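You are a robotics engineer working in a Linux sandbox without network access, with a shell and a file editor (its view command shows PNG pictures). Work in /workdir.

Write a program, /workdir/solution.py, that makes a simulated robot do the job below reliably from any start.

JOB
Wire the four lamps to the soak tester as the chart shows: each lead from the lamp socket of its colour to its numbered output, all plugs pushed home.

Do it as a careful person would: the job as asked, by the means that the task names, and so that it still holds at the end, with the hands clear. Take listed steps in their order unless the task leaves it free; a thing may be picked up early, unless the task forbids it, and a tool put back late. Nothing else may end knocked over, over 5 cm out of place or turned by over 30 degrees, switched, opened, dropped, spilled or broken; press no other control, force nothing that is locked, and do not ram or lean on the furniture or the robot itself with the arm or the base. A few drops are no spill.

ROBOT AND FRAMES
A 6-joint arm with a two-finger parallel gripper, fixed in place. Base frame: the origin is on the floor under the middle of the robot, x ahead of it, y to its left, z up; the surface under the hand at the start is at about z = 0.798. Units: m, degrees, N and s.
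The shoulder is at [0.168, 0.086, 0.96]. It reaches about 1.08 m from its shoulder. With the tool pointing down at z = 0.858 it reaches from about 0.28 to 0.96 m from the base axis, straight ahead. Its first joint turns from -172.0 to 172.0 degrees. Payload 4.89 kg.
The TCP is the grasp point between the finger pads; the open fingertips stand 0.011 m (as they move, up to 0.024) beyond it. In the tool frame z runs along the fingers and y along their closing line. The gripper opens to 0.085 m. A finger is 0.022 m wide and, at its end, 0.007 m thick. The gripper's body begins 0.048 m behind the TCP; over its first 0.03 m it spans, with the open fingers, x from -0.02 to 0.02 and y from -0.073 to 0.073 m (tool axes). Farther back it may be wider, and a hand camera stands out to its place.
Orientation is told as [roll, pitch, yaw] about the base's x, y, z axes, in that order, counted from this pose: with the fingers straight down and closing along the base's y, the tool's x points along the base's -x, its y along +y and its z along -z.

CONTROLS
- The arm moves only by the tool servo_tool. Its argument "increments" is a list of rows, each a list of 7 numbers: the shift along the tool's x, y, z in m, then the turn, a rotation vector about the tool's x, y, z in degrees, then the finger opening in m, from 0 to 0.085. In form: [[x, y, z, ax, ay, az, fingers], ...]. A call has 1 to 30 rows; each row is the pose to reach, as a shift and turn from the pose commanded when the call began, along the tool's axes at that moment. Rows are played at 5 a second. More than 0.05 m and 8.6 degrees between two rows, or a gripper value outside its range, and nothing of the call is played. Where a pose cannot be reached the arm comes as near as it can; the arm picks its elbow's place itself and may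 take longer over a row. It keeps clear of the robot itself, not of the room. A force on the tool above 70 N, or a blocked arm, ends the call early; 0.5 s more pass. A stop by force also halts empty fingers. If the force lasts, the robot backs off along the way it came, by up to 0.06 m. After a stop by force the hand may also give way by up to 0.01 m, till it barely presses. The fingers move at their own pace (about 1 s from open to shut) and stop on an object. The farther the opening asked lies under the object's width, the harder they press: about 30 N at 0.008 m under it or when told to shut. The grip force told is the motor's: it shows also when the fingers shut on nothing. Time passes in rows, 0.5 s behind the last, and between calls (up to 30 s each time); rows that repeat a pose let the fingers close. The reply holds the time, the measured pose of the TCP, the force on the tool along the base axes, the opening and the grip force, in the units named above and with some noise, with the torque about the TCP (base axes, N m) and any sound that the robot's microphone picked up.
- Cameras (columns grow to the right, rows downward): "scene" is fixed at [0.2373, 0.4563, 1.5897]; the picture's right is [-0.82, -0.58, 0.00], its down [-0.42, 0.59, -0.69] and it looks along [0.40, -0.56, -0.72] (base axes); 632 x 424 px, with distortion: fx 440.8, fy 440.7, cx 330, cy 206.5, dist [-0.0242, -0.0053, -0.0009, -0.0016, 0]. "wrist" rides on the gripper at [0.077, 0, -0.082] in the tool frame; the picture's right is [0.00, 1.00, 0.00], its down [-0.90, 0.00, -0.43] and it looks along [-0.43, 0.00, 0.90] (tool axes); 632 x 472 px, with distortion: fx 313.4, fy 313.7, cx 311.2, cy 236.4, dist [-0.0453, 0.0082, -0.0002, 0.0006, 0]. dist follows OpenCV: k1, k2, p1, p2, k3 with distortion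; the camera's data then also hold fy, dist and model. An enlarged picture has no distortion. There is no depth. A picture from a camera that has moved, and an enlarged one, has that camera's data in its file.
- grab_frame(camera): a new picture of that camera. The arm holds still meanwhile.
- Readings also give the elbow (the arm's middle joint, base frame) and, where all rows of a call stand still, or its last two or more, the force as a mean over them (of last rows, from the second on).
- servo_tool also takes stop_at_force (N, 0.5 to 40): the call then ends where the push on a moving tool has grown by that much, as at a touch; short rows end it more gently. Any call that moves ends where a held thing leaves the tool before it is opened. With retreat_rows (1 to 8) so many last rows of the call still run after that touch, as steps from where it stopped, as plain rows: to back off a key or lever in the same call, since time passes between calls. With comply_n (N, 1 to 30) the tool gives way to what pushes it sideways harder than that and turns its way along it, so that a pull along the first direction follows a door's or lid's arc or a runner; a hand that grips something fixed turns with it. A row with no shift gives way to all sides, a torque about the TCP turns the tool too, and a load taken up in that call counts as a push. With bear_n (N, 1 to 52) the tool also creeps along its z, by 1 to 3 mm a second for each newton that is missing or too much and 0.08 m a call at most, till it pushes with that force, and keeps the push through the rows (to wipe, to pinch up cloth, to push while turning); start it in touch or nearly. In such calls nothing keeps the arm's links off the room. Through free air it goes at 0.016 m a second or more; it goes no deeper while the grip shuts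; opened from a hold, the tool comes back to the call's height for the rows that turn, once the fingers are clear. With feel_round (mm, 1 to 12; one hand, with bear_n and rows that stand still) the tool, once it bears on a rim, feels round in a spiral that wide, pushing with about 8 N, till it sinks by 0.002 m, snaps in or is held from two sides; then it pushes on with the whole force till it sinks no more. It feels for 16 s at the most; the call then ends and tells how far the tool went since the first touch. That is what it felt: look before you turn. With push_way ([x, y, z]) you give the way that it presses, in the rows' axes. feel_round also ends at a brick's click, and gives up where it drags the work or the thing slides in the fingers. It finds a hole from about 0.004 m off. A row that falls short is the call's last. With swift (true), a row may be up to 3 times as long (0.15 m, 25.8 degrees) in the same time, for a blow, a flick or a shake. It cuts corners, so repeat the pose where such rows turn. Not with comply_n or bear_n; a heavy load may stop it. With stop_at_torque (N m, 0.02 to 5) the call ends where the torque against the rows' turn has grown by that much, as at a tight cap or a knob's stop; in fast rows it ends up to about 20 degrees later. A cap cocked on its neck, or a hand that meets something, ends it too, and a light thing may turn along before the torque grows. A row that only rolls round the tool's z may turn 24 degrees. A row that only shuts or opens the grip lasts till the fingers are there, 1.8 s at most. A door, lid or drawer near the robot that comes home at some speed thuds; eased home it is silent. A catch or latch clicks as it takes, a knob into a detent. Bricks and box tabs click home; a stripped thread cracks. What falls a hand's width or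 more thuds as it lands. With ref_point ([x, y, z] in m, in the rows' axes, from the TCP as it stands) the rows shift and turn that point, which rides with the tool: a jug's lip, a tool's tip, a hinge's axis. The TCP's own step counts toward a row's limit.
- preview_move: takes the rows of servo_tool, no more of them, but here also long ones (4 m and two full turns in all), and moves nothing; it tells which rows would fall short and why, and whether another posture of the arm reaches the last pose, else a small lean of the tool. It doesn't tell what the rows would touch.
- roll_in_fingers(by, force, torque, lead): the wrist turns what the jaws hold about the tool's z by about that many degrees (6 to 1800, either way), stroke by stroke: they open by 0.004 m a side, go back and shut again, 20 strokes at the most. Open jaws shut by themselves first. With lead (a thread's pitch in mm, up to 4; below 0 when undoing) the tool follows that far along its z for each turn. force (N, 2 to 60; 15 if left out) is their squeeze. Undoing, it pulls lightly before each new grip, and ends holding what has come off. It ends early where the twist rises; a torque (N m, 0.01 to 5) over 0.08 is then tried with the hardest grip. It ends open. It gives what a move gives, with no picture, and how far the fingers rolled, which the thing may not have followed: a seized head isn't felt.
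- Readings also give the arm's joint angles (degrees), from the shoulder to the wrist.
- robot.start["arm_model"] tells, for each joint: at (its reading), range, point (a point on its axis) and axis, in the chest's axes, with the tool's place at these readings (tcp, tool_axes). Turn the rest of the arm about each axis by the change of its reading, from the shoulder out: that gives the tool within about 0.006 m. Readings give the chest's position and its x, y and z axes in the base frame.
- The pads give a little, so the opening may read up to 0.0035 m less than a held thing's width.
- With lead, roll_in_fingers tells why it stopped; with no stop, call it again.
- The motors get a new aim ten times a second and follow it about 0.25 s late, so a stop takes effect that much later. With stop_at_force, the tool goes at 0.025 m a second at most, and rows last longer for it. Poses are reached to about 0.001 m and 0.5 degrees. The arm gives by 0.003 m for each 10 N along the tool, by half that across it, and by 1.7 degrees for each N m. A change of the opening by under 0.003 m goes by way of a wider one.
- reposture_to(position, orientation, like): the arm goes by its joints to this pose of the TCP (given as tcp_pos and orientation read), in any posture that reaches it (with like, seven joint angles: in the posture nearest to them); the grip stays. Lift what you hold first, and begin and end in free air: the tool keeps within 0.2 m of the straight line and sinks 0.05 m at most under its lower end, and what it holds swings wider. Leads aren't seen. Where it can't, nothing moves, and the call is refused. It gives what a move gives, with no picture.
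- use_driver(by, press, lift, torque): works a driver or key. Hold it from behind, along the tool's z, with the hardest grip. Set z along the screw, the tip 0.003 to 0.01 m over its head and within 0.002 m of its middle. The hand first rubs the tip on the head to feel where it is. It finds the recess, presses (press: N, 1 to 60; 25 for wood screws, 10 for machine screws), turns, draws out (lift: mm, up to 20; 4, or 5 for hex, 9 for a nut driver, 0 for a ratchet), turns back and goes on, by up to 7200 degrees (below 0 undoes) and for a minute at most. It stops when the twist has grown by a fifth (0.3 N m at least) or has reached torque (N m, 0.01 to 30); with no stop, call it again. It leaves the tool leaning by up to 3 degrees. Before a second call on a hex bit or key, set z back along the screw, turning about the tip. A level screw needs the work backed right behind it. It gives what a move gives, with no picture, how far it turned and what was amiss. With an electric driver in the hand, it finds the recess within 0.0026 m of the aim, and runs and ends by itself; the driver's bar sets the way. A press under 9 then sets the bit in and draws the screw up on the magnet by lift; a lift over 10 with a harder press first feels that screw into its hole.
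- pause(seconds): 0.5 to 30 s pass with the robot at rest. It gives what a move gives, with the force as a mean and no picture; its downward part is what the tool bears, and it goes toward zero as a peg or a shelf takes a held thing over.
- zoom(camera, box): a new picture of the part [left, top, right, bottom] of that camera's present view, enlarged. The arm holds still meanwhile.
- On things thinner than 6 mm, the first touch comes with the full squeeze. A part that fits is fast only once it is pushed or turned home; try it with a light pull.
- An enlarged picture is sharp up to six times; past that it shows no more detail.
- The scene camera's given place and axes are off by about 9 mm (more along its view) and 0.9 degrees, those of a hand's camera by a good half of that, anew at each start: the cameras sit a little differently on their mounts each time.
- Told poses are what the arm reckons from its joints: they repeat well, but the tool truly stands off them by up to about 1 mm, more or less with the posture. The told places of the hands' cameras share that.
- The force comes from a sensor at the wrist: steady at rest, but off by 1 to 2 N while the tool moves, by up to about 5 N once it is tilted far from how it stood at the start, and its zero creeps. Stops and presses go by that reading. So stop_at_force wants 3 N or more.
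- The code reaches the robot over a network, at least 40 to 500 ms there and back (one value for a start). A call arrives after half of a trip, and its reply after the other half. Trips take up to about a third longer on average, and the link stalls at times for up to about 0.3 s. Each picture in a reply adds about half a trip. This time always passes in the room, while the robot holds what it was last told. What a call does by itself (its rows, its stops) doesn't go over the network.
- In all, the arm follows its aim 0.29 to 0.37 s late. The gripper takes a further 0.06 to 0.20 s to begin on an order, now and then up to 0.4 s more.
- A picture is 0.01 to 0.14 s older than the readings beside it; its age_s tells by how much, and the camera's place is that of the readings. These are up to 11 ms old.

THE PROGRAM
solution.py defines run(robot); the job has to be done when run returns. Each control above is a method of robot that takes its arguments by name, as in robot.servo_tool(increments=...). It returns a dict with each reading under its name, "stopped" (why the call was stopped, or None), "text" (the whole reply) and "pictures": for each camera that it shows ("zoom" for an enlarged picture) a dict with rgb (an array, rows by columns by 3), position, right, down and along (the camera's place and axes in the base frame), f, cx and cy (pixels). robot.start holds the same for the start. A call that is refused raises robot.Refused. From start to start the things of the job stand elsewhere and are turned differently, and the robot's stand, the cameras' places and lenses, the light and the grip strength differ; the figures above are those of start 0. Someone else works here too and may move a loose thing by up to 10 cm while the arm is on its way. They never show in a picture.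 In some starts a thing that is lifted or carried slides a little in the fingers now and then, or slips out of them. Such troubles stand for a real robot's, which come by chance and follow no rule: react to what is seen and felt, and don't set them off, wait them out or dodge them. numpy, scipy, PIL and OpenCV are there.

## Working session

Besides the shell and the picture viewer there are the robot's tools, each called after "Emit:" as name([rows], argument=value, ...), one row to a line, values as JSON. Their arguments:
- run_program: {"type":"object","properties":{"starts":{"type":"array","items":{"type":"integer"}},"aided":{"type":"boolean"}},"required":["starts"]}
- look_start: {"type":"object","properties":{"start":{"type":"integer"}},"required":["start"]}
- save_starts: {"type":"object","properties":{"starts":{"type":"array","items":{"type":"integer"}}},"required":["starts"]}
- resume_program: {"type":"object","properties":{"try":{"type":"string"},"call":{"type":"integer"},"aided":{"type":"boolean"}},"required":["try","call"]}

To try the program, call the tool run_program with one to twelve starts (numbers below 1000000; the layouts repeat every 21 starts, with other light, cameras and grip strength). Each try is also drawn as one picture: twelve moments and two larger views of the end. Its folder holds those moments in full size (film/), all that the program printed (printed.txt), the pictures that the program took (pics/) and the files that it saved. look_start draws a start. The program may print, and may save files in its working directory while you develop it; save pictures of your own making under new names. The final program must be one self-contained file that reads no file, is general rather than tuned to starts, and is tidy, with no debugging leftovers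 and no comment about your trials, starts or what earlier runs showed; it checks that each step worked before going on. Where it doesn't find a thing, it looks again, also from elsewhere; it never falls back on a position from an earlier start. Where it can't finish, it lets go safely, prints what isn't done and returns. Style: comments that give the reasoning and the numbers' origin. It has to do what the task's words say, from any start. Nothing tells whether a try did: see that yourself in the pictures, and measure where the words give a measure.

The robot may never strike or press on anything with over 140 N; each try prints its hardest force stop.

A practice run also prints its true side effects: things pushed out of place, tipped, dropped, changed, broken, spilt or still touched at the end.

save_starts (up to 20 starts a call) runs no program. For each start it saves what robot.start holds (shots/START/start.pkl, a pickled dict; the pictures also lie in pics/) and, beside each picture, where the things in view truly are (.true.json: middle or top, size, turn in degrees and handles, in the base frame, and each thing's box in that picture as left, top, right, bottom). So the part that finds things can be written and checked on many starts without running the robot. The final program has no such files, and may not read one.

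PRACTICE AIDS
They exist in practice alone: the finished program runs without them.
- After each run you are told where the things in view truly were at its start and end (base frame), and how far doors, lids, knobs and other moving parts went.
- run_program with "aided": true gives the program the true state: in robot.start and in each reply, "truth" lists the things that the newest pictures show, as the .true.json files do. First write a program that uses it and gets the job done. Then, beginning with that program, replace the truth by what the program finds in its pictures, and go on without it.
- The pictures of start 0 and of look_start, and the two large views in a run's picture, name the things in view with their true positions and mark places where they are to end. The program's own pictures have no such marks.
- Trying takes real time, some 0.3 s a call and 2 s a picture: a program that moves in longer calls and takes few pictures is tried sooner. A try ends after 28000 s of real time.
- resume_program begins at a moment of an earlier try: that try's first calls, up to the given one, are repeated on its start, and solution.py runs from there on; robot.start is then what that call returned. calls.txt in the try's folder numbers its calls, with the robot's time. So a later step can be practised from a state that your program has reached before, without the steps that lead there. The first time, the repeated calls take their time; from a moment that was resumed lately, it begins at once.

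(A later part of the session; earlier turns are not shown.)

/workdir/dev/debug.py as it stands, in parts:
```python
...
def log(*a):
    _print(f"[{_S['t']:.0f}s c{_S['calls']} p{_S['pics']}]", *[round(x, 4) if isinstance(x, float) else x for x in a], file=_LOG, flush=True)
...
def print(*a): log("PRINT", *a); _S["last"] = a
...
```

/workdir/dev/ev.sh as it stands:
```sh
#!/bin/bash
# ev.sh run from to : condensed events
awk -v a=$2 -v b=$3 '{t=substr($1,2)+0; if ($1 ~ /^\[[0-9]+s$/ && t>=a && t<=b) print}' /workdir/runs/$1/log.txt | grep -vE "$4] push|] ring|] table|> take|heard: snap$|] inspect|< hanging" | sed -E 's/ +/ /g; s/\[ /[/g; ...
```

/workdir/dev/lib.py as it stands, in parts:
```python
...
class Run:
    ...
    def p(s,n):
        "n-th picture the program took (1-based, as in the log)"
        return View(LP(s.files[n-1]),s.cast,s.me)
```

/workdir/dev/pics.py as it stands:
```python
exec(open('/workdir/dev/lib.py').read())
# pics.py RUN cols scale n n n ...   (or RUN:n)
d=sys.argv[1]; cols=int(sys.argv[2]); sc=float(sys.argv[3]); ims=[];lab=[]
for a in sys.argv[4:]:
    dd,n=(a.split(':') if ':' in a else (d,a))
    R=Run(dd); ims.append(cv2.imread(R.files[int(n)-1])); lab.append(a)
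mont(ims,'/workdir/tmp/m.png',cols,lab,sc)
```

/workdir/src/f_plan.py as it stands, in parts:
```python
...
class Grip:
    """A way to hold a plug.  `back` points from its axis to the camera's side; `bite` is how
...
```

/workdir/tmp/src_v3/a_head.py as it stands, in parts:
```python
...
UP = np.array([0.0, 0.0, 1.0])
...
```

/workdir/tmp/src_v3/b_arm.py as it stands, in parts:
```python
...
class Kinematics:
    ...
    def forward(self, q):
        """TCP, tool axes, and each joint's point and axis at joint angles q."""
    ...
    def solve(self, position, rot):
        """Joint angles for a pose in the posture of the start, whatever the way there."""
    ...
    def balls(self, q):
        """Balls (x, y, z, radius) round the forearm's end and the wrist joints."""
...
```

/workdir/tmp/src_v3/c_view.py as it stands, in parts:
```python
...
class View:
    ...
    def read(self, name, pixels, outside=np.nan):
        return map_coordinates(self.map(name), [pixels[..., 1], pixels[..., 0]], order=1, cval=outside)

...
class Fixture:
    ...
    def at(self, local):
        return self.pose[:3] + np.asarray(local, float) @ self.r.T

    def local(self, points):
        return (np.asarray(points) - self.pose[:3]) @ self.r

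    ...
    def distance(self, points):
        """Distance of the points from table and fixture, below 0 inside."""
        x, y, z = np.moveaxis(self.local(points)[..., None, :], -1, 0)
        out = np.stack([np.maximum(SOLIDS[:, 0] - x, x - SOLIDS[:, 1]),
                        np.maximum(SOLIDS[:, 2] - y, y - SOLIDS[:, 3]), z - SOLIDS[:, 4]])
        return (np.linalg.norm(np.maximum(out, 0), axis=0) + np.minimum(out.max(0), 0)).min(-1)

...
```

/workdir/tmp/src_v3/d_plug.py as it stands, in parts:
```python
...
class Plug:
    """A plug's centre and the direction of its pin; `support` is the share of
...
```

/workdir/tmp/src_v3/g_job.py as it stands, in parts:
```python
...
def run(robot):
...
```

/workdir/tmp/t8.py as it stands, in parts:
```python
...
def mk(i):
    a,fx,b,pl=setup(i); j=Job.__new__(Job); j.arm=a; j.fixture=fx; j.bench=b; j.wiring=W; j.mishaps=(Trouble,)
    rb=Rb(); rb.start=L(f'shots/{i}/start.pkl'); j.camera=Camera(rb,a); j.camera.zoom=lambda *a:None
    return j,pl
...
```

View /workdir/runs/024_start1/film.png

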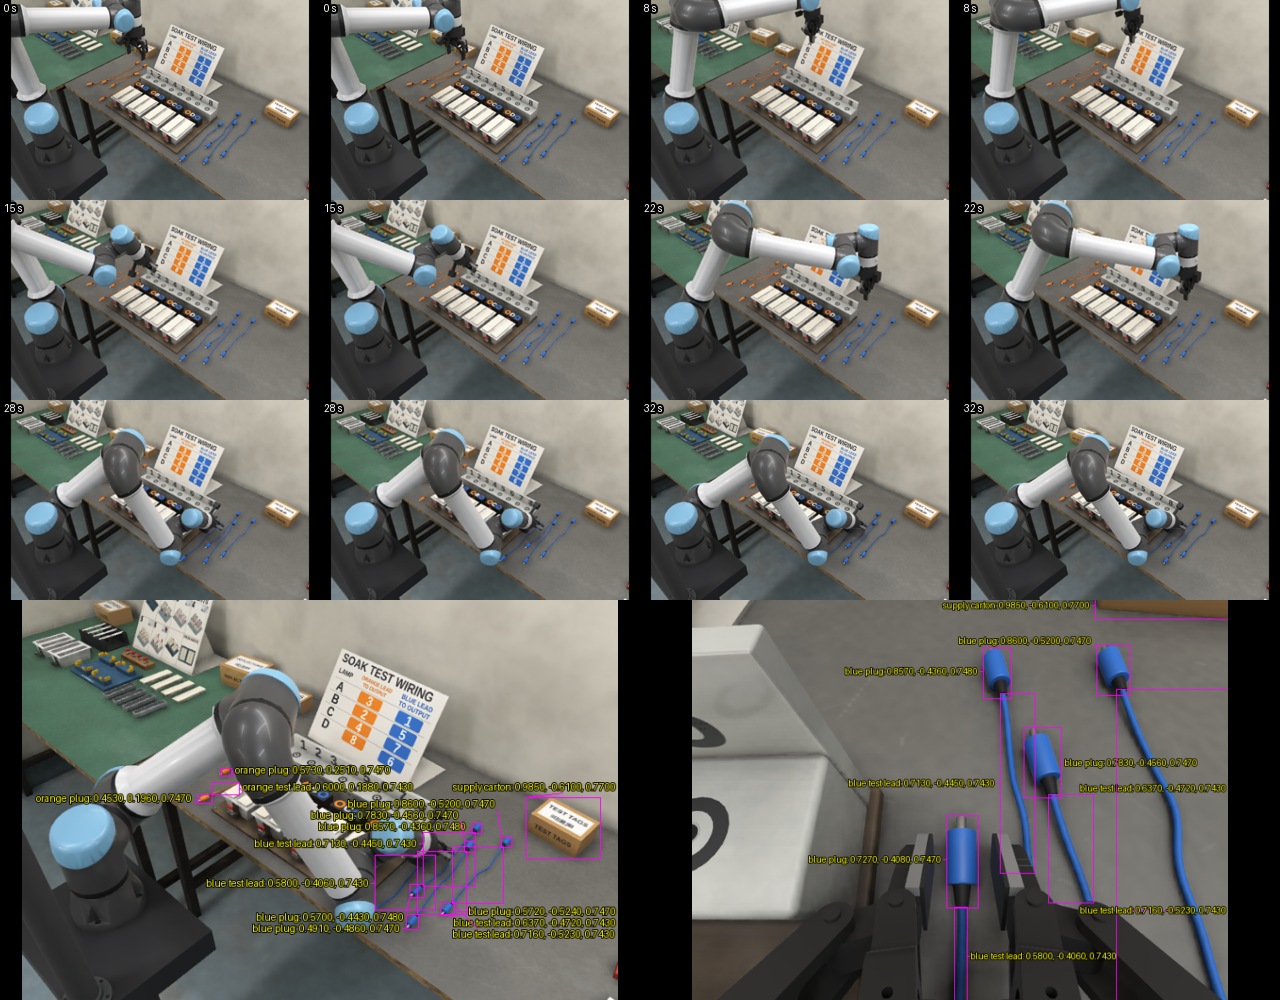

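```bash
cd /workdir; cat > tmp/t13.py <<'E'
exec(open("tmp/t8.py").read().rsplit("if __na"+"me__",1)[0])
j,pl=mk(1); fx=j.fixture
g=Grip(Plug(fx.at([.083,-.297,-.0486]),fx.r@[1,-.023,0]),UP)
q=j.arm.model.solve(g.p,g.r); print(q); b=j.arm.model.balls(q)
print(np.c_[fx.local(b[:,:3]),b[:,3],fx.distance(b[:,:3])-b[:,3]])
print(fx.local(j.arm.model.forward(q)[2])); print(j.arm.model.forward(q)[3]@fx.r)
E
python3 tmp/t13.py; grep -B4 -A1 "blocked" runs/023_start16/log.txt | cut -c1-220; grep -h "passed its limit" runs/02[34]*/log.txt runs/019*/log.txt | grep -oE "at [0-9.]+ N" | sort | uniq -c; grep -c "passed its limit" runs/02[34]*/log.txt runs/019*/log.txt | grep -v ':0'
```

```text
[-53.1437  53.7364  99.946  190.068   52.967  140.7309]
[[-0.2989 -0.2622  0.17    0.075   0.1274]
 [-0.2676 -0.3039  0.0646  0.075   0.0457]
 [-0.3032 -0.3306  0.0646  0.075   0.0457]
 [-0.2168 -0.2659  0.0646  0.052   0.0254]
 [-0.166  -0.2278  0.0646  0.052   0.0018]
 [-0.191  -0.2145  0.0656  0.052   0.0037]
 [-0.1035 -0.2609  0.0621  0.052   0.0119]
 [-0.041  -0.294   0.0596  0.052   0.0324]
 [-0.0564 -0.2937  0.0724  0.052   0.0412]
 [-0.0027 -0.2949  0.0274  0.052   0.0194]]
[[-0.583   0.1051  0.1645]
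 [-0.4726  0.1878  0.1645]
 [-0.3718 -0.1649  0.4159]
 [-0.2676 -0.3039  0.0646]
 [-0.166  -0.2278  0.0646]
 [-0.041  -0.294   0.0596]]
[[ 0.      0.      1.    ]
 [ 0.8001  0.5998  0.    ]
 [ 0.8001  0.5998  0.    ]
 [-0.8001 -0.5998 -0.    ]
 [-0.4829  0.6442 -0.5931]
 [ 0.7659 -0.0176 -0.6427]]
[1405s c787 p116] table [None, None, ('Plug(c=[-0.081 -0.343 -0.048] pin=[0.541 0.839 0.061] s=0.00)', 6.0), ('Plug(c=[ 0.044 -0.355 -0.049] pin=[ 0.843 -0.539  0.   ] s=0.00)', 0.5)]
[1405s c787 p116] > pick Grip(c=[ 0.044 -0.355 -0.049] pin=[ 0.843 -0.539  0.   ] cost=0.5 held=[-2.614 -0.    22.722] 43) 8
[1414s c790 p117] pick sees Plug(c=[ 0.045 -0.355 -0.049] pin=[ 0.843 -0.537  0.   ] s=1.00) []
[1414s c790 p117] > take Grip(c=[ 0.045 -0.355 -0.049] pin=[ 0.843 -0.537  0.   ] cost=0.5 held=[-2.614 -0.    22.722] 43)
[1417s c792 p117] STOP stopped in row 6: the arm was blocked; the commanded pose is now the measured one
[1417s c792 p117] PRINT Output 1: the fingers landed on something.
[1426s c799 p118] table [None, None, ('Plug(c=[-0.081 -0.343 -0.048] pin=[0.543 0.837 0.061] s=0.00)', 6.0), ('Plug(c=[ 0.044 -0.355 -0.049] pin=[ 0.845 -0.535  0.   ] s=0.00)', 0.5)]
[1426s c799 p118] > pick Grip(c=[ 0.044 -0.355 -0.049] pin=[ 0.845 -0.535  0.   ] cost=0.5 held=[-2.614 -0.    22.722] 43) 8
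[1433s c802 p119] pick sees Plug(c=[ 0.045 -0.355 -0.049] pin=[ 0.844 -0.536  0.   ] s=1.00) []
[1433s c802 p119] > take Grip(c=[ 0.045 -0.355 -0.049] pin=[ 0.844 -0.536  0.   ] cost=0.5 held=[-2.614  0.    22.722] 43)
[1437s c804 p119] STOP stopped in row 5: the arm was blocked (forearm on something outside); the commanded pose is now the measured one
[1437s c804 p119] PRINT Output 1: the fingers landed on something.
     37 at 70 N
runs/019_start11/log.txt:22
runs/019_start16/log.txt:2
runs/019_start17/log.txt:8
runs/019_start3/log.txt:1
runs/019_start4/log.txt:4
```

```bash
cd /workdir; cat > tmp/v4.py <<'E'
import re,glob,sys,collections
ok=collections.Counter(); bad=collections.defaultdict(list)
for f in sorted(glob.glob(f'/workdir/runs/{sys.argv[1]}_*/log.txt')):
    L=open(f).read().splitlines(); tmax=float(sys.argv[2]) if len(sys.argv)>2 else 1e9
    for i,l in enumerate(L):
        m=re.search(r'\[(\d+)s c\d+ p(\d+)\] > plug_in (\d+)',l)
        if not m or int(m.group(1))>tmax: continue
        blk=[]
        for k in L[i+1:]:
            if re.search(r'\] (held|ring|push|SOUND|STOP|cord)',k): blk.append(k)
            else: nxt=k; break
        P=[re.findall(r'-?\d+\.?\d*',k.split('push')[1]) for k in blk if '] push' in k]
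        snap=any('snap' in k for k in blk); d=-min([float(p[3]) for p in P] or [0]); s=int(m.group(3))
        if snap and d>9 and len(P)<=4 and 'PRINT' not in nxt and 'press_home' not in nxt: ok[s]+=1
        else: bad[s].append(f"{f.split('/')[-2][9:]}:p{int(m.group(2))+1} n{len(P)} d{d:.1f}{'' if snap else ' nosnap'}{' POP' if any('pop' in k for k in blk) else ''}{' '+nxt.split(': ')[-1][4:22] if 'PRINT' in nxt else ''}")
for s in range(16): print(s,ok[s],len(bad[s]),'; '.join(bad[s][:14]))
E
python3 tmp/v4.py 019 2300; echo; python3 tmp/v4.py 023 | cut -c1-330
```

```text
0 10 3 0:p199 n3 d9.5 7s c1168 p201] PRI; 16:p182 n15 d2.8 nosnap pin does not find ; 3:p151 n0 d0.0 nosnap plug is not seen b
1 5 3 0:p169 n0 d0.0 nosnap plug sits badly in; 19:p89 n4 d7.7; 19:p101 n3 d10.0 9s c585 p101] PRIN
2 7 0 
3 11 2 10:p72 n0 d0.0 nosnap plug sits badly in; 10:p90 n4 d8.7
4 11 0 
5 11 3 11:p32 n0 d0.0 nosnap plug sits badly in; 13:p28 n0 d0.0 nosnap plug sits badly in; 17:p28 n4 d8.9
6 11 2 10:p21 n4 d8.9; 9:p17 n0 d0.0 nosnap plug sits badly in
7 9 6 0:p52 n0 d0.0 nosnap plug is not seen b; 16:p87 n0 d0.0 nosnap; 17:p45 n4 d8.7; 3:p66 n17 d2.9 nosnap pin does not find ; 3:p71 n3 d8.7; 9:p62 n0 d0.0 nosnap plug is not seen b
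8 46 2 0:p164 n3 d9.0; 9:p119 n5 d9.3
9 9 4 1:p78 n4 d9.0; 1:p84 n4 d9.0; 9:p105 n5 d9.1; 9:p110 n4 d8.9
10 21 9 0:p100 n3 d8.7; 16:p146 n6 d9.4; 16:p166 n10 d9.3; 16:p172 n18 d3.0 nosnap pin does not find ; 16:p177 n11 d9.1; 16:p187 n10 d9.3; 16:p194 n15 d2.8 nosnap pin does not find ; 3:p121 n0 d0.0 nosnap plug sits badly in; 4:p109 n4 d8.8
11 28 2 11:p80 n0 d0.0 nosnap plug sits badly in; 4:p66 n0 d0.0 nosnap plug sits badly in
12 20 2 0:p62 n3 d8.7; 4:p58 n4 d8.8
13 31 5 0:p32 n20 d2.8 nosnap pin does not find ; 10:p54 n4 d8.6; 16:p33 n4 d8.7; 16:p78 n4 d8.9; 4:p45 n4 d8.8
14 29 3 4:p29 n4 d8.7; 4:p32 n4 d8.5; 9:p29 n4 d9.0
15 28 0 

0 11 1 10:p82 n6 d8.7
1 8 0 
2 12 0 
3 10 2 4:p75 n5 d10.1; 9:p72 n4 d8.7
4 11 2 18:p68 n5 d9.3 nosnap; 18:p72 n5 d9.5
5 5 0 
6 13 0 
7 9 1 10:p53 n4 d8.9
8 17 10 0:p119 n6 d9.8; 0:p126 n7 d9.0; 0:p130 n5 d8.8; 0:p136 n7 d9.0; 0:p140 n7 d8.8; 13:p164 n4 d8.9; 5:p108 n4 d8.9; 5:p113 n4 d8.8; 9:p123 n4 d8.9; 9:p127 n4 d8.9
9 16 2 3:p65 n5 d9.1; 4:p106 n4 d8.9
10 14 3 16:p102 n5 d9.6; 3:p56 n4 d8.7; 4:p89 n13 d0.8 nosnap pin does not find 
11 16 2 0:p79 n4 d9.0; 4:p79 n5 d8.4
12 15 7 16:p69 n4 d8.9; 18:p54 n4 d8.0; 4:p60 n4 d9.0; 4:p63 n4 d8.9; 4:p67 n4 d8.9; 4:p71 n4 d9.0; 5:p59 n5 d9.6 nosnap
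13 19 6 0:p60 n4 d9.0; 10:p49 n6 d8.0 nosnap; 16:p57 n4 d8.9; 4:p45 n4 d7.9; 5:p43 n0 d0.0 nosnap plug sits badly in; 5:p47 n0 d0.0 nosnap plug sits badly in
14 5 42 0:p18 n0 d0.0 nosnap plug is not seen b; 0:p22 n0 d0.0 nosnap plug is not seen b; 0:p26 n0 d0.0 nosnap plug is not seen b; 0:p30 n0 d0.0 nosnap plug is not seen b; 0:p34 n0 d0.0 nosnap plug is not seen b; 0:p38 n0 d0.0 nosnap plug is not seen b; 10:p19 n0 d0.0 nosnap plug is not seen b; 10:p25 n0 d0.0 nosnap plug sits ba
15 19 6 0:p10 n4 d8.7; 10:p10 n4 d8.7; 10:p123 n4 d8.6; 3:p10 n4 d8.9; 4:p10 n4 d9.0; 5:p10 n4 d8.9
```

```bash
cd /workdir; for r in 019_start19 023_start2 019_start1; do echo $r $(grep -E "> plug_in" runs/$r/log.txt | sed -E 's/.*p([0-9]+)\] > plug_in ([0-9]+)/\2:\1/' | tr '\n' ' '); done; python3 - <<'E'
import re,subprocess
a=[]
for r in ('019_start19','019_start1','019_start13'):
    d={int(s):int(p)+1 for p,s in re.findall(r'p(\d+)\] > plug_in (\d+)',open(f'/workdir/runs/{r}/log.txt').read())}
    a+=[f'{r}:{d[s]}' for s in (13,7,4,9,2,8,1)]
subprocess.run(['python3','dev/pics.py','x','7','0.36']+a)
E
```

```text
019_start19 15:9 6:14 14:18 5:22 13:26 13:30 7:34 12:38 3:42 11:46 4:52 10:56 0:60 9:65 2:69 8:73 8:77 8:81 1:88 1:100
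023_start2 15:9 6:13 14:17 5:21 13:25 7:30 12:34 12:38 3:42 11:46 4:50 10:54 10:60 0:65 9:69 2:74 8:78 8:82 1:87
019_start1 15:9 15:13 15:17 6:21 14:25 5:29 13:34 13:39 7:44 12:48 3:52 11:57 4:63 10:68 0:72 9:77 9:83 9:90 9:94 2:99 8:103 8:108 8:113 8:116 1:120
```

View /workdir/tmp/m.png

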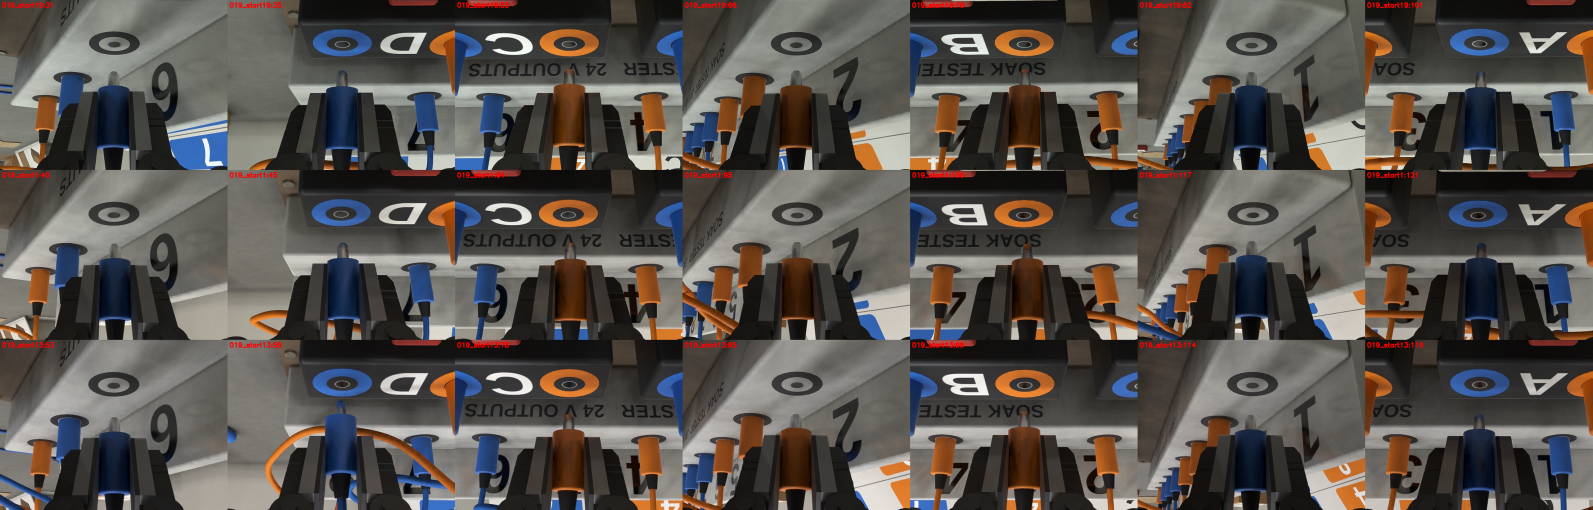

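```bash
cd /workdir; grep -A14 "p31\] > plug_in" runs/019_start0/log.txt | cut -c1-120; grep -A10 "p65\] > plug_in" runs/019_start3/log.txt | cut -c1-120; grep -A8 "p171\] > plug_in" runs/019_start16/log.txt | cut -c1-120; echo; grep -nE "pop|unplug|> inspect|press_home" runs/019_start0/log.txt | cut -c1-100; echo; grep -nE "pop|unplug|> inspect|press_home" runs/023_start10/log.txt | cut -c1-100;  grep -hE "slip|left the" runs/02[34]*/log.txt runs/019*/log.txt | cut -c1-100 | head -30; python3 dev/pics.py x 4 0.6 019_start0:32 019_start3:66 019_start16:172 019_start16:182
```

```text
[310s c170 p31] > plug_in 13
[312s c172 p32] held: slide -1.4 depth -0.4 y -0.1 tilt -5.5
[314s c174 p33] held: slide 0.1 depth 0.1 y 0.1 tilt -0.3
[314s c174 p33] ring [0.575 0.015]
[318s c176 p33] push 4.5 [-0.344  0.189 -1.677] [-0.72  2.18  6.93]
[319s c177 p33] push 7.0 [-0.613 -0.194 -2.754] [-1.3   2.44  9.45]
[323s c179 p33] push 4.5 [-1.396 -0.028 -2.101] [-0.52  3.08  7.8 ]
[324s c180 p33] push 7.0 [-1.086 -0.091 -2.501] [-2.35  4.47  9.85]
[327s c182 p33] push 4.5 [ 1.007 -0.135  0.019] [ 1.1  -0.23  9.17]
[331s c184 p33] push 4.5 [ 0.357 -1.899 -1.754] [-2.36 -0.96  6.88]
[332s c185 p33] push 7.0 [ 0.592 -1.681 -2.506] [-1.82 -1.06  8.98]
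[336s c187 p33] push 4.5 [-0.008  1.802 -0.751] [3.45 4.5  7.49]
[339s c189 p33] push 4.5 [-2.298 -0.078 -1.625] [-1.95  4.8   8.16]
[340s c190 p33] push 7.0 [-1.543 -0.135 -2.577] [-2.64  4.55 10.95]
[344s c192 p33] push 4.5 [-0.435 -0.449  1.495] [-1.55  2.57 13.01]
[754s c423 p65] > plug_in 7
[756s c425 p66] held: slide -3.6 depth -0.5 y 0.4 tilt -18.4
[758s c427 p67] held: slide 0.5 depth -0.6 y 0.7 tilt 1.6
[758s c427 p67] ring [ 0.349 -0.027]
[762s c429 p67] push 4.5 [-0.52  -0.268 -1.899] [-1.93  0.4   5.91]
[763s c430 p67] push 7.0 [-0.421 -0.233 -2.897] [-3.58  2.65  9.85]
[766s c432 p67] push 4.5 [ 0.118 -0.669  0.92 ] [-2.24  1.8  13.1 ]
[770s c434 p67] push 4.5 [ 1.655 -0.067 -1.76 ] [2.35 1.15 6.02]
[771s c435 p67] push 7.0 [ 1.723 -0.257 -2.75 ] [ 2.34  2.2  11.06]
[774s c437 p67] push 4.5 [-0.049 -1.828 -2.092] [-0.71 -2.78  6.03]
[776s c438 p67] push 7.0 [-0.281 -1.56  -2.482] [-0.83 -2.14  9.46]
[1906s c1202 p171] > plug_in 10
[1907s c1204 p172] held: slide -0.5 depth -0.3 y -0.7 tilt 2.5
[1907s c1204 p172] ring [0.956 0.107]
[1910s c1206 p172] push 4.5 [ 0.401  0.227 -1.983] [-3.45  0.63  3.62]
[1912s c1207 p172] push 7.0 [ 0.202  0.053 -2.952] [-4.25  0.69  6.13]
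[1915s c1209 p172] push 4.5 [-0.122  0.696 -1.586] [-0.6   0.6   3.74]
[1916s c1210 p172] push 7.0 [-0.056  0.696 -1.755] [-0.94  2.89  7.42]
[1920s c1212 p172] push 4.5 [ 0.253  0.954 -0.755] [-1.03  0.17  5.29]
[1922s c1214 p172] push 4.5 [ 1.048  0.609 -1.185] [-0.66  0.28  4.08]

81:[275s c156 p30] > unplug 13
84:[286s c162 p30] SOUND heard: pop
149:[534s c303 p51] SOUND heard: pop
153:[545s c311 p52] > inspect
263:[903s c515 p88] > unplug 10
266:[913s c521 p88] SOUND heard: pop
281:[969s c554 p94] > unplug 10
284:[979s c560 p94] SOUND heard: pop
297:[1030s c587 p98] > unplug 10
300:[1041s c593 p98] SOUND heard: pop
439:[1576s c907 p159] > unplug 8
442:[1586s c913 p159] SOUND heard: pop
454:[1633s c937 p162] > unplug 8
457:[1644s c943 p162] SOUND heard: pop
480:[1729s c992 p170] > unplug 8
483:[1740s c998 p170] SOUND heard: pop
497:[1795s c1028 p175] > unplug 8
500:[1805s c1034 p175] SOUND heard: pop
514:[1859s c1064 p180] > unplug 8
517:[1869s c1070 p180] SOUND heard: pop
541:[1948s c1111 p186] > inspect
554:[1986s c1147 p198] > unplug 0
557:[1997s c1153 p198] SOUND heard: pop

21:[80s c45 p11] > press_home 15
78:[324s c163 p30] SOUND heard: pop
82:[351s c174 p31] > inspect
89:[375s c192 p37] > press_home 15
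140:[551s c284 p49] > press_home 13
181:[678s c358 p60] > unplug 12
184:[688s c364 p60] SOUND heard: pop
274:[959s c514 p83] > press_home 0
344:[1168s c628 p100] > inspect
364:[1226s c685 p119] > press_home 2
369:[1243s c695 p119] > press_home 13
378:[1272s c715 p121] > unplug 6
381:[1285s c721 p121] SOUND heard: pop
384:[1289s c723 p121] SOUND heard: pop
395:[1326s c741 p124] > press_home 15
400:[1341s c751 p124] > inspect
421:[1404s c811 p144] > press_home 2
426:[1421s c821 p144] > press_home 13
428:[1428s c825 p144] SOUND heard: pop
446:[1478s c856 p148] > inspect
471:[1552s c928 p172] > press_home 6
476:[1570s c938 p172] > press_home 7
481:[1585s c948 p172] > press_home 13
486:[1602s c958 p172] > inspect
508:[1667s c1021 p193] > press_home 2
513:[1684s c1031 p193] > press_home 13
[1695s c1037 p193] STOP stopped in row 6: the held thing left the tool; the commanded pose is now th
[1696s c1038 p193] STOP stopped in row 3: the held thing left the tool; the commanded pose is now th
[254s c119 p22] STOP stopped in row 15: the held thing left the tool; the commanded pose is now the 
[254s c119 p22] PRINT Letting go: a move ended early: stopped in row 15: the held thing left the too
[325s c158 p31] STOP stopped in row 9: the held thing left the tool; the commanded pose is now the m
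[325s c158 p31] PRINT Output 7: a move ended early: stopped in row 9: the held thing left the tool; 
[7762s c4307 p1032] STOP stopped in row 5: the held thing left the tool; the commanded pose is now t
[7762s c4307 p1032] PRINT Output 2: a move ended early: stopped in row 5: the held thing left the to
[4082s c2414 p629] STOP stopped in row 12: the held thing left the tool; the commanded pose is now t
[4082s c2414 p629] PRINT Output 1: a move ended early: stopped in row 12: the held thing left the to
[8373s c4998 p1338] PRINT Output 3: the plug has slipped.
[9015s c5364 p1418] STOP stopped in row 5: the held thing left the tool; the commanded pose is now t
[9015s c5364 p1418] PRINT Output 2: a move ended early: stopped in row 5: the held thing left the to
[9783s c5833 p1550] PRINT Output 2: the plug has slipped.
```

View /workdir/tmp/m.png

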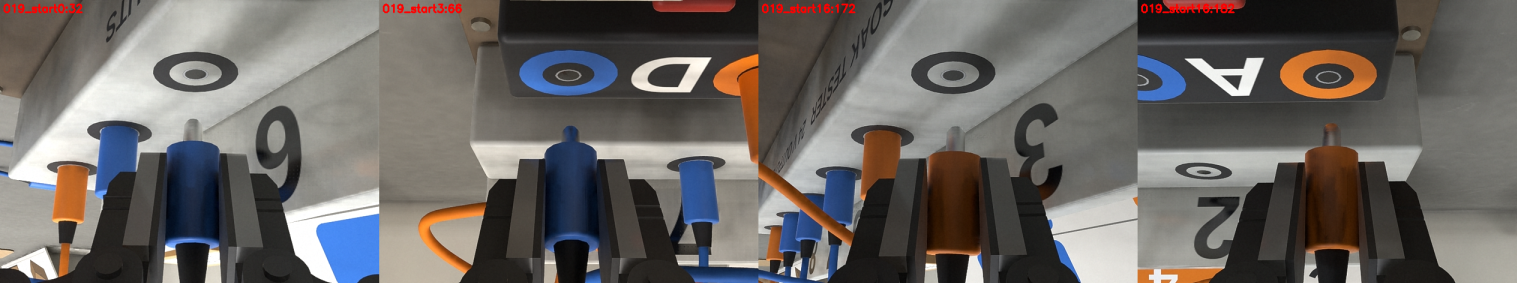

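```bash
cd /workdir; python3 - <<'E'
import re,glob
for f in sorted(glob.glob('/workdir/runs/019_*/log.txt')+glob.glob('/workdir/runs/023_*/log.txt')):
    L=open(f).read().splitlines(); ctx=[]; meant=False
    for l in L:
        m=re.match(r'\[(\d+)s c\d+ p(\d+)\] (.*)',l)
        if not m or int(m.group(1))>2300: continue
        t=m.group(3)
        if t.startswith('> unplug'): meant=True
        if 'heard' in t and 'pop' in t:
            if meant: meant=False
            else: print(f.split('/')[-2],m.group(1),'p'+m.group(2),' | '.join(ctx[-4:]))
        if t.startswith('>') or t.startswith(('closed','top','side','pick sees','held','push','PRINT','<')):
            ctx.append(re.sub(r'(Grip|Plug)\(c=(\[[^\]]*\]).*',r'\2',t)[:38])
E
```

```text
019_start0 534 p51 > pick [-0.025 -0.097  0.01 ] | pick sees [-0.025 -0.099  0.009] | > take [-0.026 -0.098  0.009] | closed 0.016 [-0.12 -1.94  6.1 ]
023_start10 324 p30 < hanging [ 0.075 -0.001 -0.21 ] | > plug_in 14 | held: slide 14.8 depth -50.9 y -1.7 ti | held: slide -0.3 depth -41.4 y -2.0 ti
023_start10 1289 p121 > unplug 6 | > take [ 0.    -0.15   0.013] | closed 0.0144 [-1.21 -0.48  1.67] | > lay 15 0
023_start10 1428 p144 push 18.0 [ 0.461  0.037 -6.132] [-2.3 | push 7.1 [ 0.423 -0.125 -6.1  ] [ 2.22 | > press_home 13 | > take [ 0.08  -0.09   0.022]
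023_start18 154 p19 held: slide 17.5 depth -56.6 y 0.6 til | held: slide -8.6 depth 1.2 y 0.7 tilt  | PRINT Output 7: the plug sits badly in | > lay_out
```

```bash
cd /workdir; for f in runs/023_start*/log.txt; do grep -B3 "landed" $f | grep -E "take|cords|STOP" | paste - - | sed -E "s/^/$(echo $f | cut -c15-16) /; s/ +/ /g; s/the force on the tool changed by as much as was asked; the commanded pose now lies on the row's line, as far//; s/held=[^)]*\] /sl/" | cut -c1-230; done; python3 dev/pics.py x 5 0.5 023_start13:141 023_start13:144 023_start11:27 023_start11:21 023_start0:43
```

```text
11 [373s c177 p27] > take Grip(c=[-0.081 -0.281 -0.049] pin=[-0.991 0.131 0. ] cost=2.1 sl46)	[377s c179 p27] STOP stopped in row 6:  along as the tool got
13 [353s c177 p36] cords 1958 0 None	[366s c186 p39] cords 2034 101 [-0.084 -0.383 -0.032]
13 [379s c191 p39] STOP stopped in row 6:  along as the tool got	[409s c211 p44] cords 1975 0 None
13 [422s c220 p47] cords 2021 104 [-0.089 -0.384 -0.032]	[434s c225 p47] STOP stopped in row 6:  along as the tool got
13 [464s c245 p52] cords 1959 0 None	[477s c254 p55] cords 2027 101 [-0.085 -0.384 -0.032]
13 [490s c259 p55] STOP stopped in row 6:  along as the tool got	[520s c279 p60] cords 1989 0 None
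13 [533s c288 p63] cords 1995 86 [-0.085 -0.385 -0.032]	[545s c293 p63] STOP stopped in row 6:  along as the tool got
13 [575s c313 p68] cords 1984 0 None	[588s c322 p71] cords 1971 85 [-0.082 -0.386 -0.032]
13 [600s c327 p71] STOP stopped in row 6:  along as the tool got	[631s c347 p76] cords 1984 0 None
13 [644s c356 p79] cords 2011 94 [-0.082 -0.386 -0.032]	[656s c361 p79] STOP stopped in row 6:  along as the tool got
13 [686s c381 p84] cords 1980 0 None	[699s c390 p87] cords 2006 87 [-0.083 -0.386 -0.032]
13 [711s c395 p87] STOP stopped in row 6:  along as the tool got	[742s c415 p92] cords 1977 0 None
13 [755s c424 p95] cords 1995 94 [-0.084 -0.386 -0.032]	[767s c429 p95] STOP stopped in row 6:  along as the tool got
13 [1371s c728 p141] > take Grip(c=[-0.103 0.042 0.018] pin=[-0.998 0.066 -0.002] cost=0.6 sl40)	[1376s c730 p141] STOP stopped in row 7:  along as the tool got
13 [1396s c743 p144] > take Grip(c=[-0.103 0.042 0.018] pin=[-0.998 0.067 0.001] cost=0.6 sl40)	[1400s c745 p144] STOP stopped in row 6:  along as the tool got
16 [662s c347 p53] > take Grip(c=[-0.139 -0.463 -0.049] pin=[-0.97 -0.243 0. ] cost=0.0 sl40)	[666s c349 p53] STOP stopped in row 3:  along as the tool got
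16 [1414s c790 p117] > take Grip(c=[ 0.045 -0.355 -0.049] pin=[ 0.843 -0.537 0. ] cost=0.5 sl43)	[1417s c792 p117] STOP stopped in row 6: the arm was blocked; the commanded pose is now the measured one
16 [1433s c802 p119] > take Grip(c=[ 0.045 -0.355 -0.049] pin=[ 0.844 -0.536 0. ] cost=0.5 sl43)	[1437s c804 p119] STOP stopped in row 5: the arm was blocked (forearm on something outside); the commanded pose is now the measured o
18 [364s c220 p41] > take Grip(c=[ 0.126 -0.403 -0.049] pin=[ 0.999 -0.05 0. ] cost=0.0 sl40)	[367s c222 p41] STOP stopped in row 3:  along as the tool gotsed: -e expression #1, char 8: unknown option to 's'
sed: -e expression #1, char 8: unknown option to 's'
sed: -e expression #1, char 8: unknown option to 's'
sed: -e expression #1, char 8: unknown option to 's'
sed: -e expression #1, char 8: unknown option to 's'
sed: -e expression #1, char 8: unknown option to 's'
```

```bash
cd /workdir; for s in 0 3 4 5 9; do grep -B3 "landed" runs/023_start$s/log.txt | grep -E "take|cords|STOP" | paste - - | sed -E "s/^/$s /; s/ +/ /g; s/the force on the tool changed by as much as was asked; the commanded pose now lies on the row's line, as far//; s/held=[^)]*\] /sl/" | cut -c1-200; done; python3 dev/pics.py x 3 0.7 023_start13:141 023_start13:144 023_start11:27 023_start13:37 023_start16:53 023_start18:41
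```

```text
0 [1468s c758 p115] > take Grip(c=[ 0.044 -0.354 -0.049] pin=[0.922 0.388 0. ] cost=1.6 sl43)	[1471s c760 p115] STOP stopped in row 3:  along as the tool got
3 [524s c296 p52] > take Grip(c=[-0.193 0.278 -0.049] pin=[-0.927 -0.374 0. ] cost=2.2 sl40)	[527s c298 p52] STOP stopped in row 6:  along as the tool got
4 [524s c236 p40] > take Grip(c=[-0.124 -0.377 -0.049] pin=[-0.417 -0.909 0. ] cost=0.5 sl43)	[528s c238 p40] STOP stopped in row 4:  along as the tool got
4 [1511s c753 p113] > take Grip(c=[-0.147 -0.407 -0.049] pin=[-0.983 -0.184 0. ] cost=0.7 sl40)	[1515s c755 p113] STOP stopped in row 3:  along as the tool got
5 [1779s c940 p151] > take Grip(c=[ 0.044 0.243 -0.038] pin=[ 0.65 -0.76 0. ] cost=2.7 sl43)	[1782s c942 p151] STOP stopped in row 5:  along as the tool got
```

View /workdir/tmp/m.png

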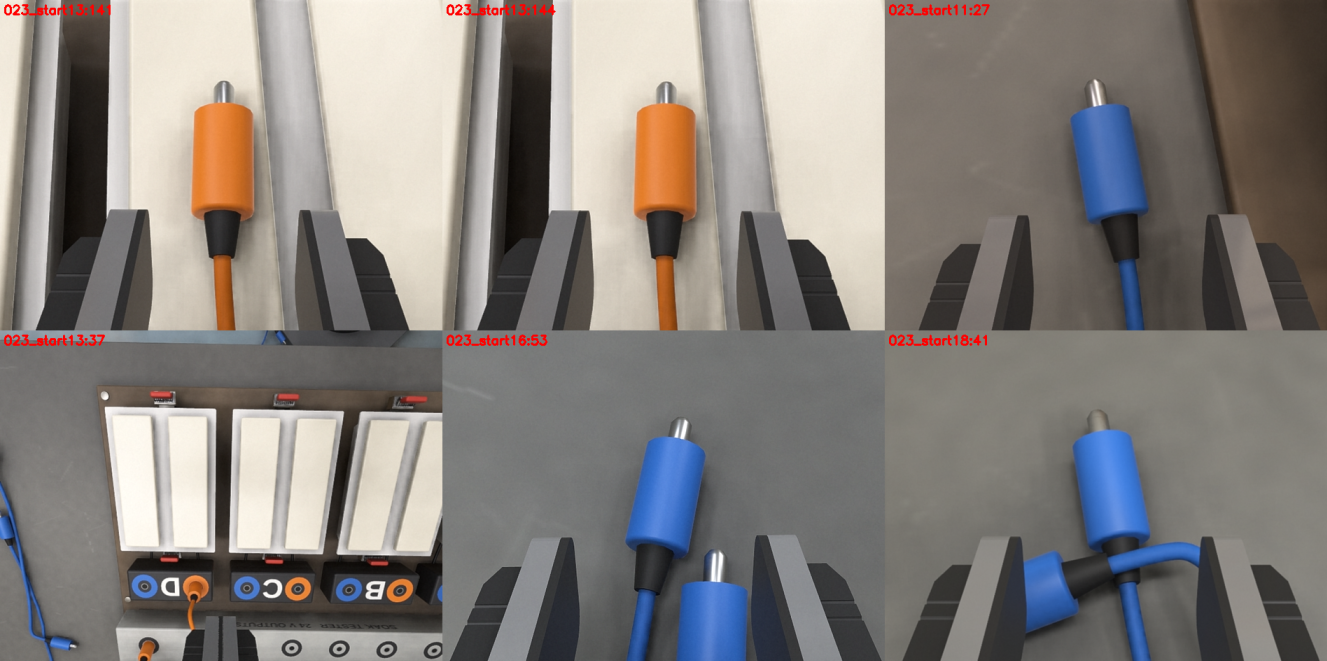

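```bash
cd /workdir; dev/ev.sh 023_start13 100 380 "" 190; python3 dev/pics.py 023_start13 5 0.5 15 19 20 21 22 23 24 25 26 27 28 29 30 31 32
```

```text
[101s c53 p13] pick sees (c=[-0.091 -0.181 0.018] pin=[-0.846 -0.533 -0.001] s=0.86) ['c=[-0.092 -0.181 0.019] yaw=33 tilt=90']
[107s c56 p13] closed 0.0149 [1.65 0.15 -0.57]
[112s c58 p13] > plug_in 6
[114s c60 p14] held: slide -0.3 depth 0.7 y -0.1 tilt -2.4
[128s c68 p14] > wire 14
[133s c71 p15] > pick Grip(c=[0.13 -0.327 -0.049] pin=[1. 0.031 0.] cost=0.0 sl40) 14
[139s c74 p16] pick sees (c=[0.13 -0.328 -0.049] pin=[0.999 0.032 0.] s=1.00) ['c=[0.128 -0.328 -0.048] yaw=2 tilt=90']
[145s c77 p16] closed 0.0149 [-1.27 -0.85 1.57]
[145s c77 p16] > lay 14 0
[145s c77 p16] VARIANT 14 -1 0 -0.018 1
[173s c85 p17] > plug_in 14
[175s c87 p18] PRINT Output 7: the plug is not seen between the pads.
[177s c88 p18] > lay_out
[199s c94 p18] STOP stopped in row 8: the force on the tool changed by as much as was asked; the commanded pose now lies on the row's line, as far along as the tool got
[206s c100 p19] > pick Grip(c=[-0.179 -0.301 -0.049] pin=[-0.999 -0.054 0.] cost=0.0 sl40) 14
[213s c103 p20] pick sees (c=[-0.179 -0.301 -0.049] pin=[-0.999 -0.048 0.] s=0.96) ['c=[-0.178 -0.301 -0.048] yaw=3 tilt=90']
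[219s c106 p20] closed 0.0149 [1.53 0.29 -0.04]
[219s c106 p20] > lay 14 1
[246s c114 p21] > plug_in 14
[248s c116 p22] PRINT Output 7: the plug is not seen between the pads.
[250s c117 p22] > lay_out
[254s c119 p22] STOP stopped in row 15: the held thing left the tool; the commanded pose is now the measured one
[254s c119 p22] SOUND heard: thud
[254s c119 p22] PRINT Letting go: a move ended early: stopped in row 15: the held thing left the tool; the commanded pose is now the measured one.
[258s c122 p22] > fetch_from_lamps 14
[264s c125 p23] top ['c=[-0.106 -0.004 0.009] yaw=38 tilt=79', 'c=[-0.027 -0.237 -0.032] yaw=66 tilt=60']
[270s c128 p24] side (c=[-0.105 -0.003 0.009] pin=[0.86 0.489 -0.147] s=0.85)
[273s c131 p25] side (c=[-0.106 -0.003 0.009] pin=[0.856 0.498 -0.138] s=0.84)
[279s c134 p26] top ['c=[-0.106 -0.004 0.009] yaw=38 tilt=79', 'c=[-0.027 -0.237 -0.032] yaw=66 tilt=60']
[284s c137 p27] side None
[288s c140 p28] side (c=[-0.105 -0.003 0.009] pin=[0.864 0.395 -0.313] s=0.73)
[288s c140 p28] > move_by_cord blue [[0.406 0.279 0.806] [0.577 0.11 0.806]]
[304s c149 p31] cords 2140 13 [-0.134 -0.043 0.035]
[314s c153 p31] STOP stopped in row 9: the force on the tool changed by as much as was asked; the commanded pose now lies on the row's line, as far along as the tool got
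[317s c155 p31] pinched 0.0037 [0.001 0. 0.001] [0.1 0.06 0.84]
[317s c155 p31] > lay_out
[325s c158 p31] STOP stopped in row 9: the held thing left the tool; the commanded pose is now the measured one
[325s c158 p31] SOUND heard: thud
[325s c158 p31] PRINT Output 7: a move ended early: stopped in row 9: the held thing left the tool; the commanded pose is now the measured one.
[326s c159 p31] SOUND heard: thud, thud
[331s c162 p31] > fetch_from_lamps 14
[335s c165 p32] top ['c=[-0.428 0.043 -0.744] yaw=52 tilt=90', 'c=[-0.272 -0.114 -0.787] yaw=312 tilt=90']
[339s c168 p33] top ['c=[-0.433 0.034 -0.742] yaw=45 tilt=90', 'c=[-0.27 -0.114 -0.787] yaw=322 tilt=90']
[339s c168 p33] > move_by_cord blue [[0.406 0.279 0.806] [0.577 0.11 0.806]]
[353s c177 p36] cords 1958 0 None
[366s c186 p39] cords 2034 101 [-0.084 -0.383 -0.032]
[379s c191 p39] STOP stopped in row 6: the force on the tool changed by as much as was asked; the commanded pose now lies on the row's line, as far along as the tool got
[379s c191 p39] PRINT Output 7: the fingers landed on something.
```

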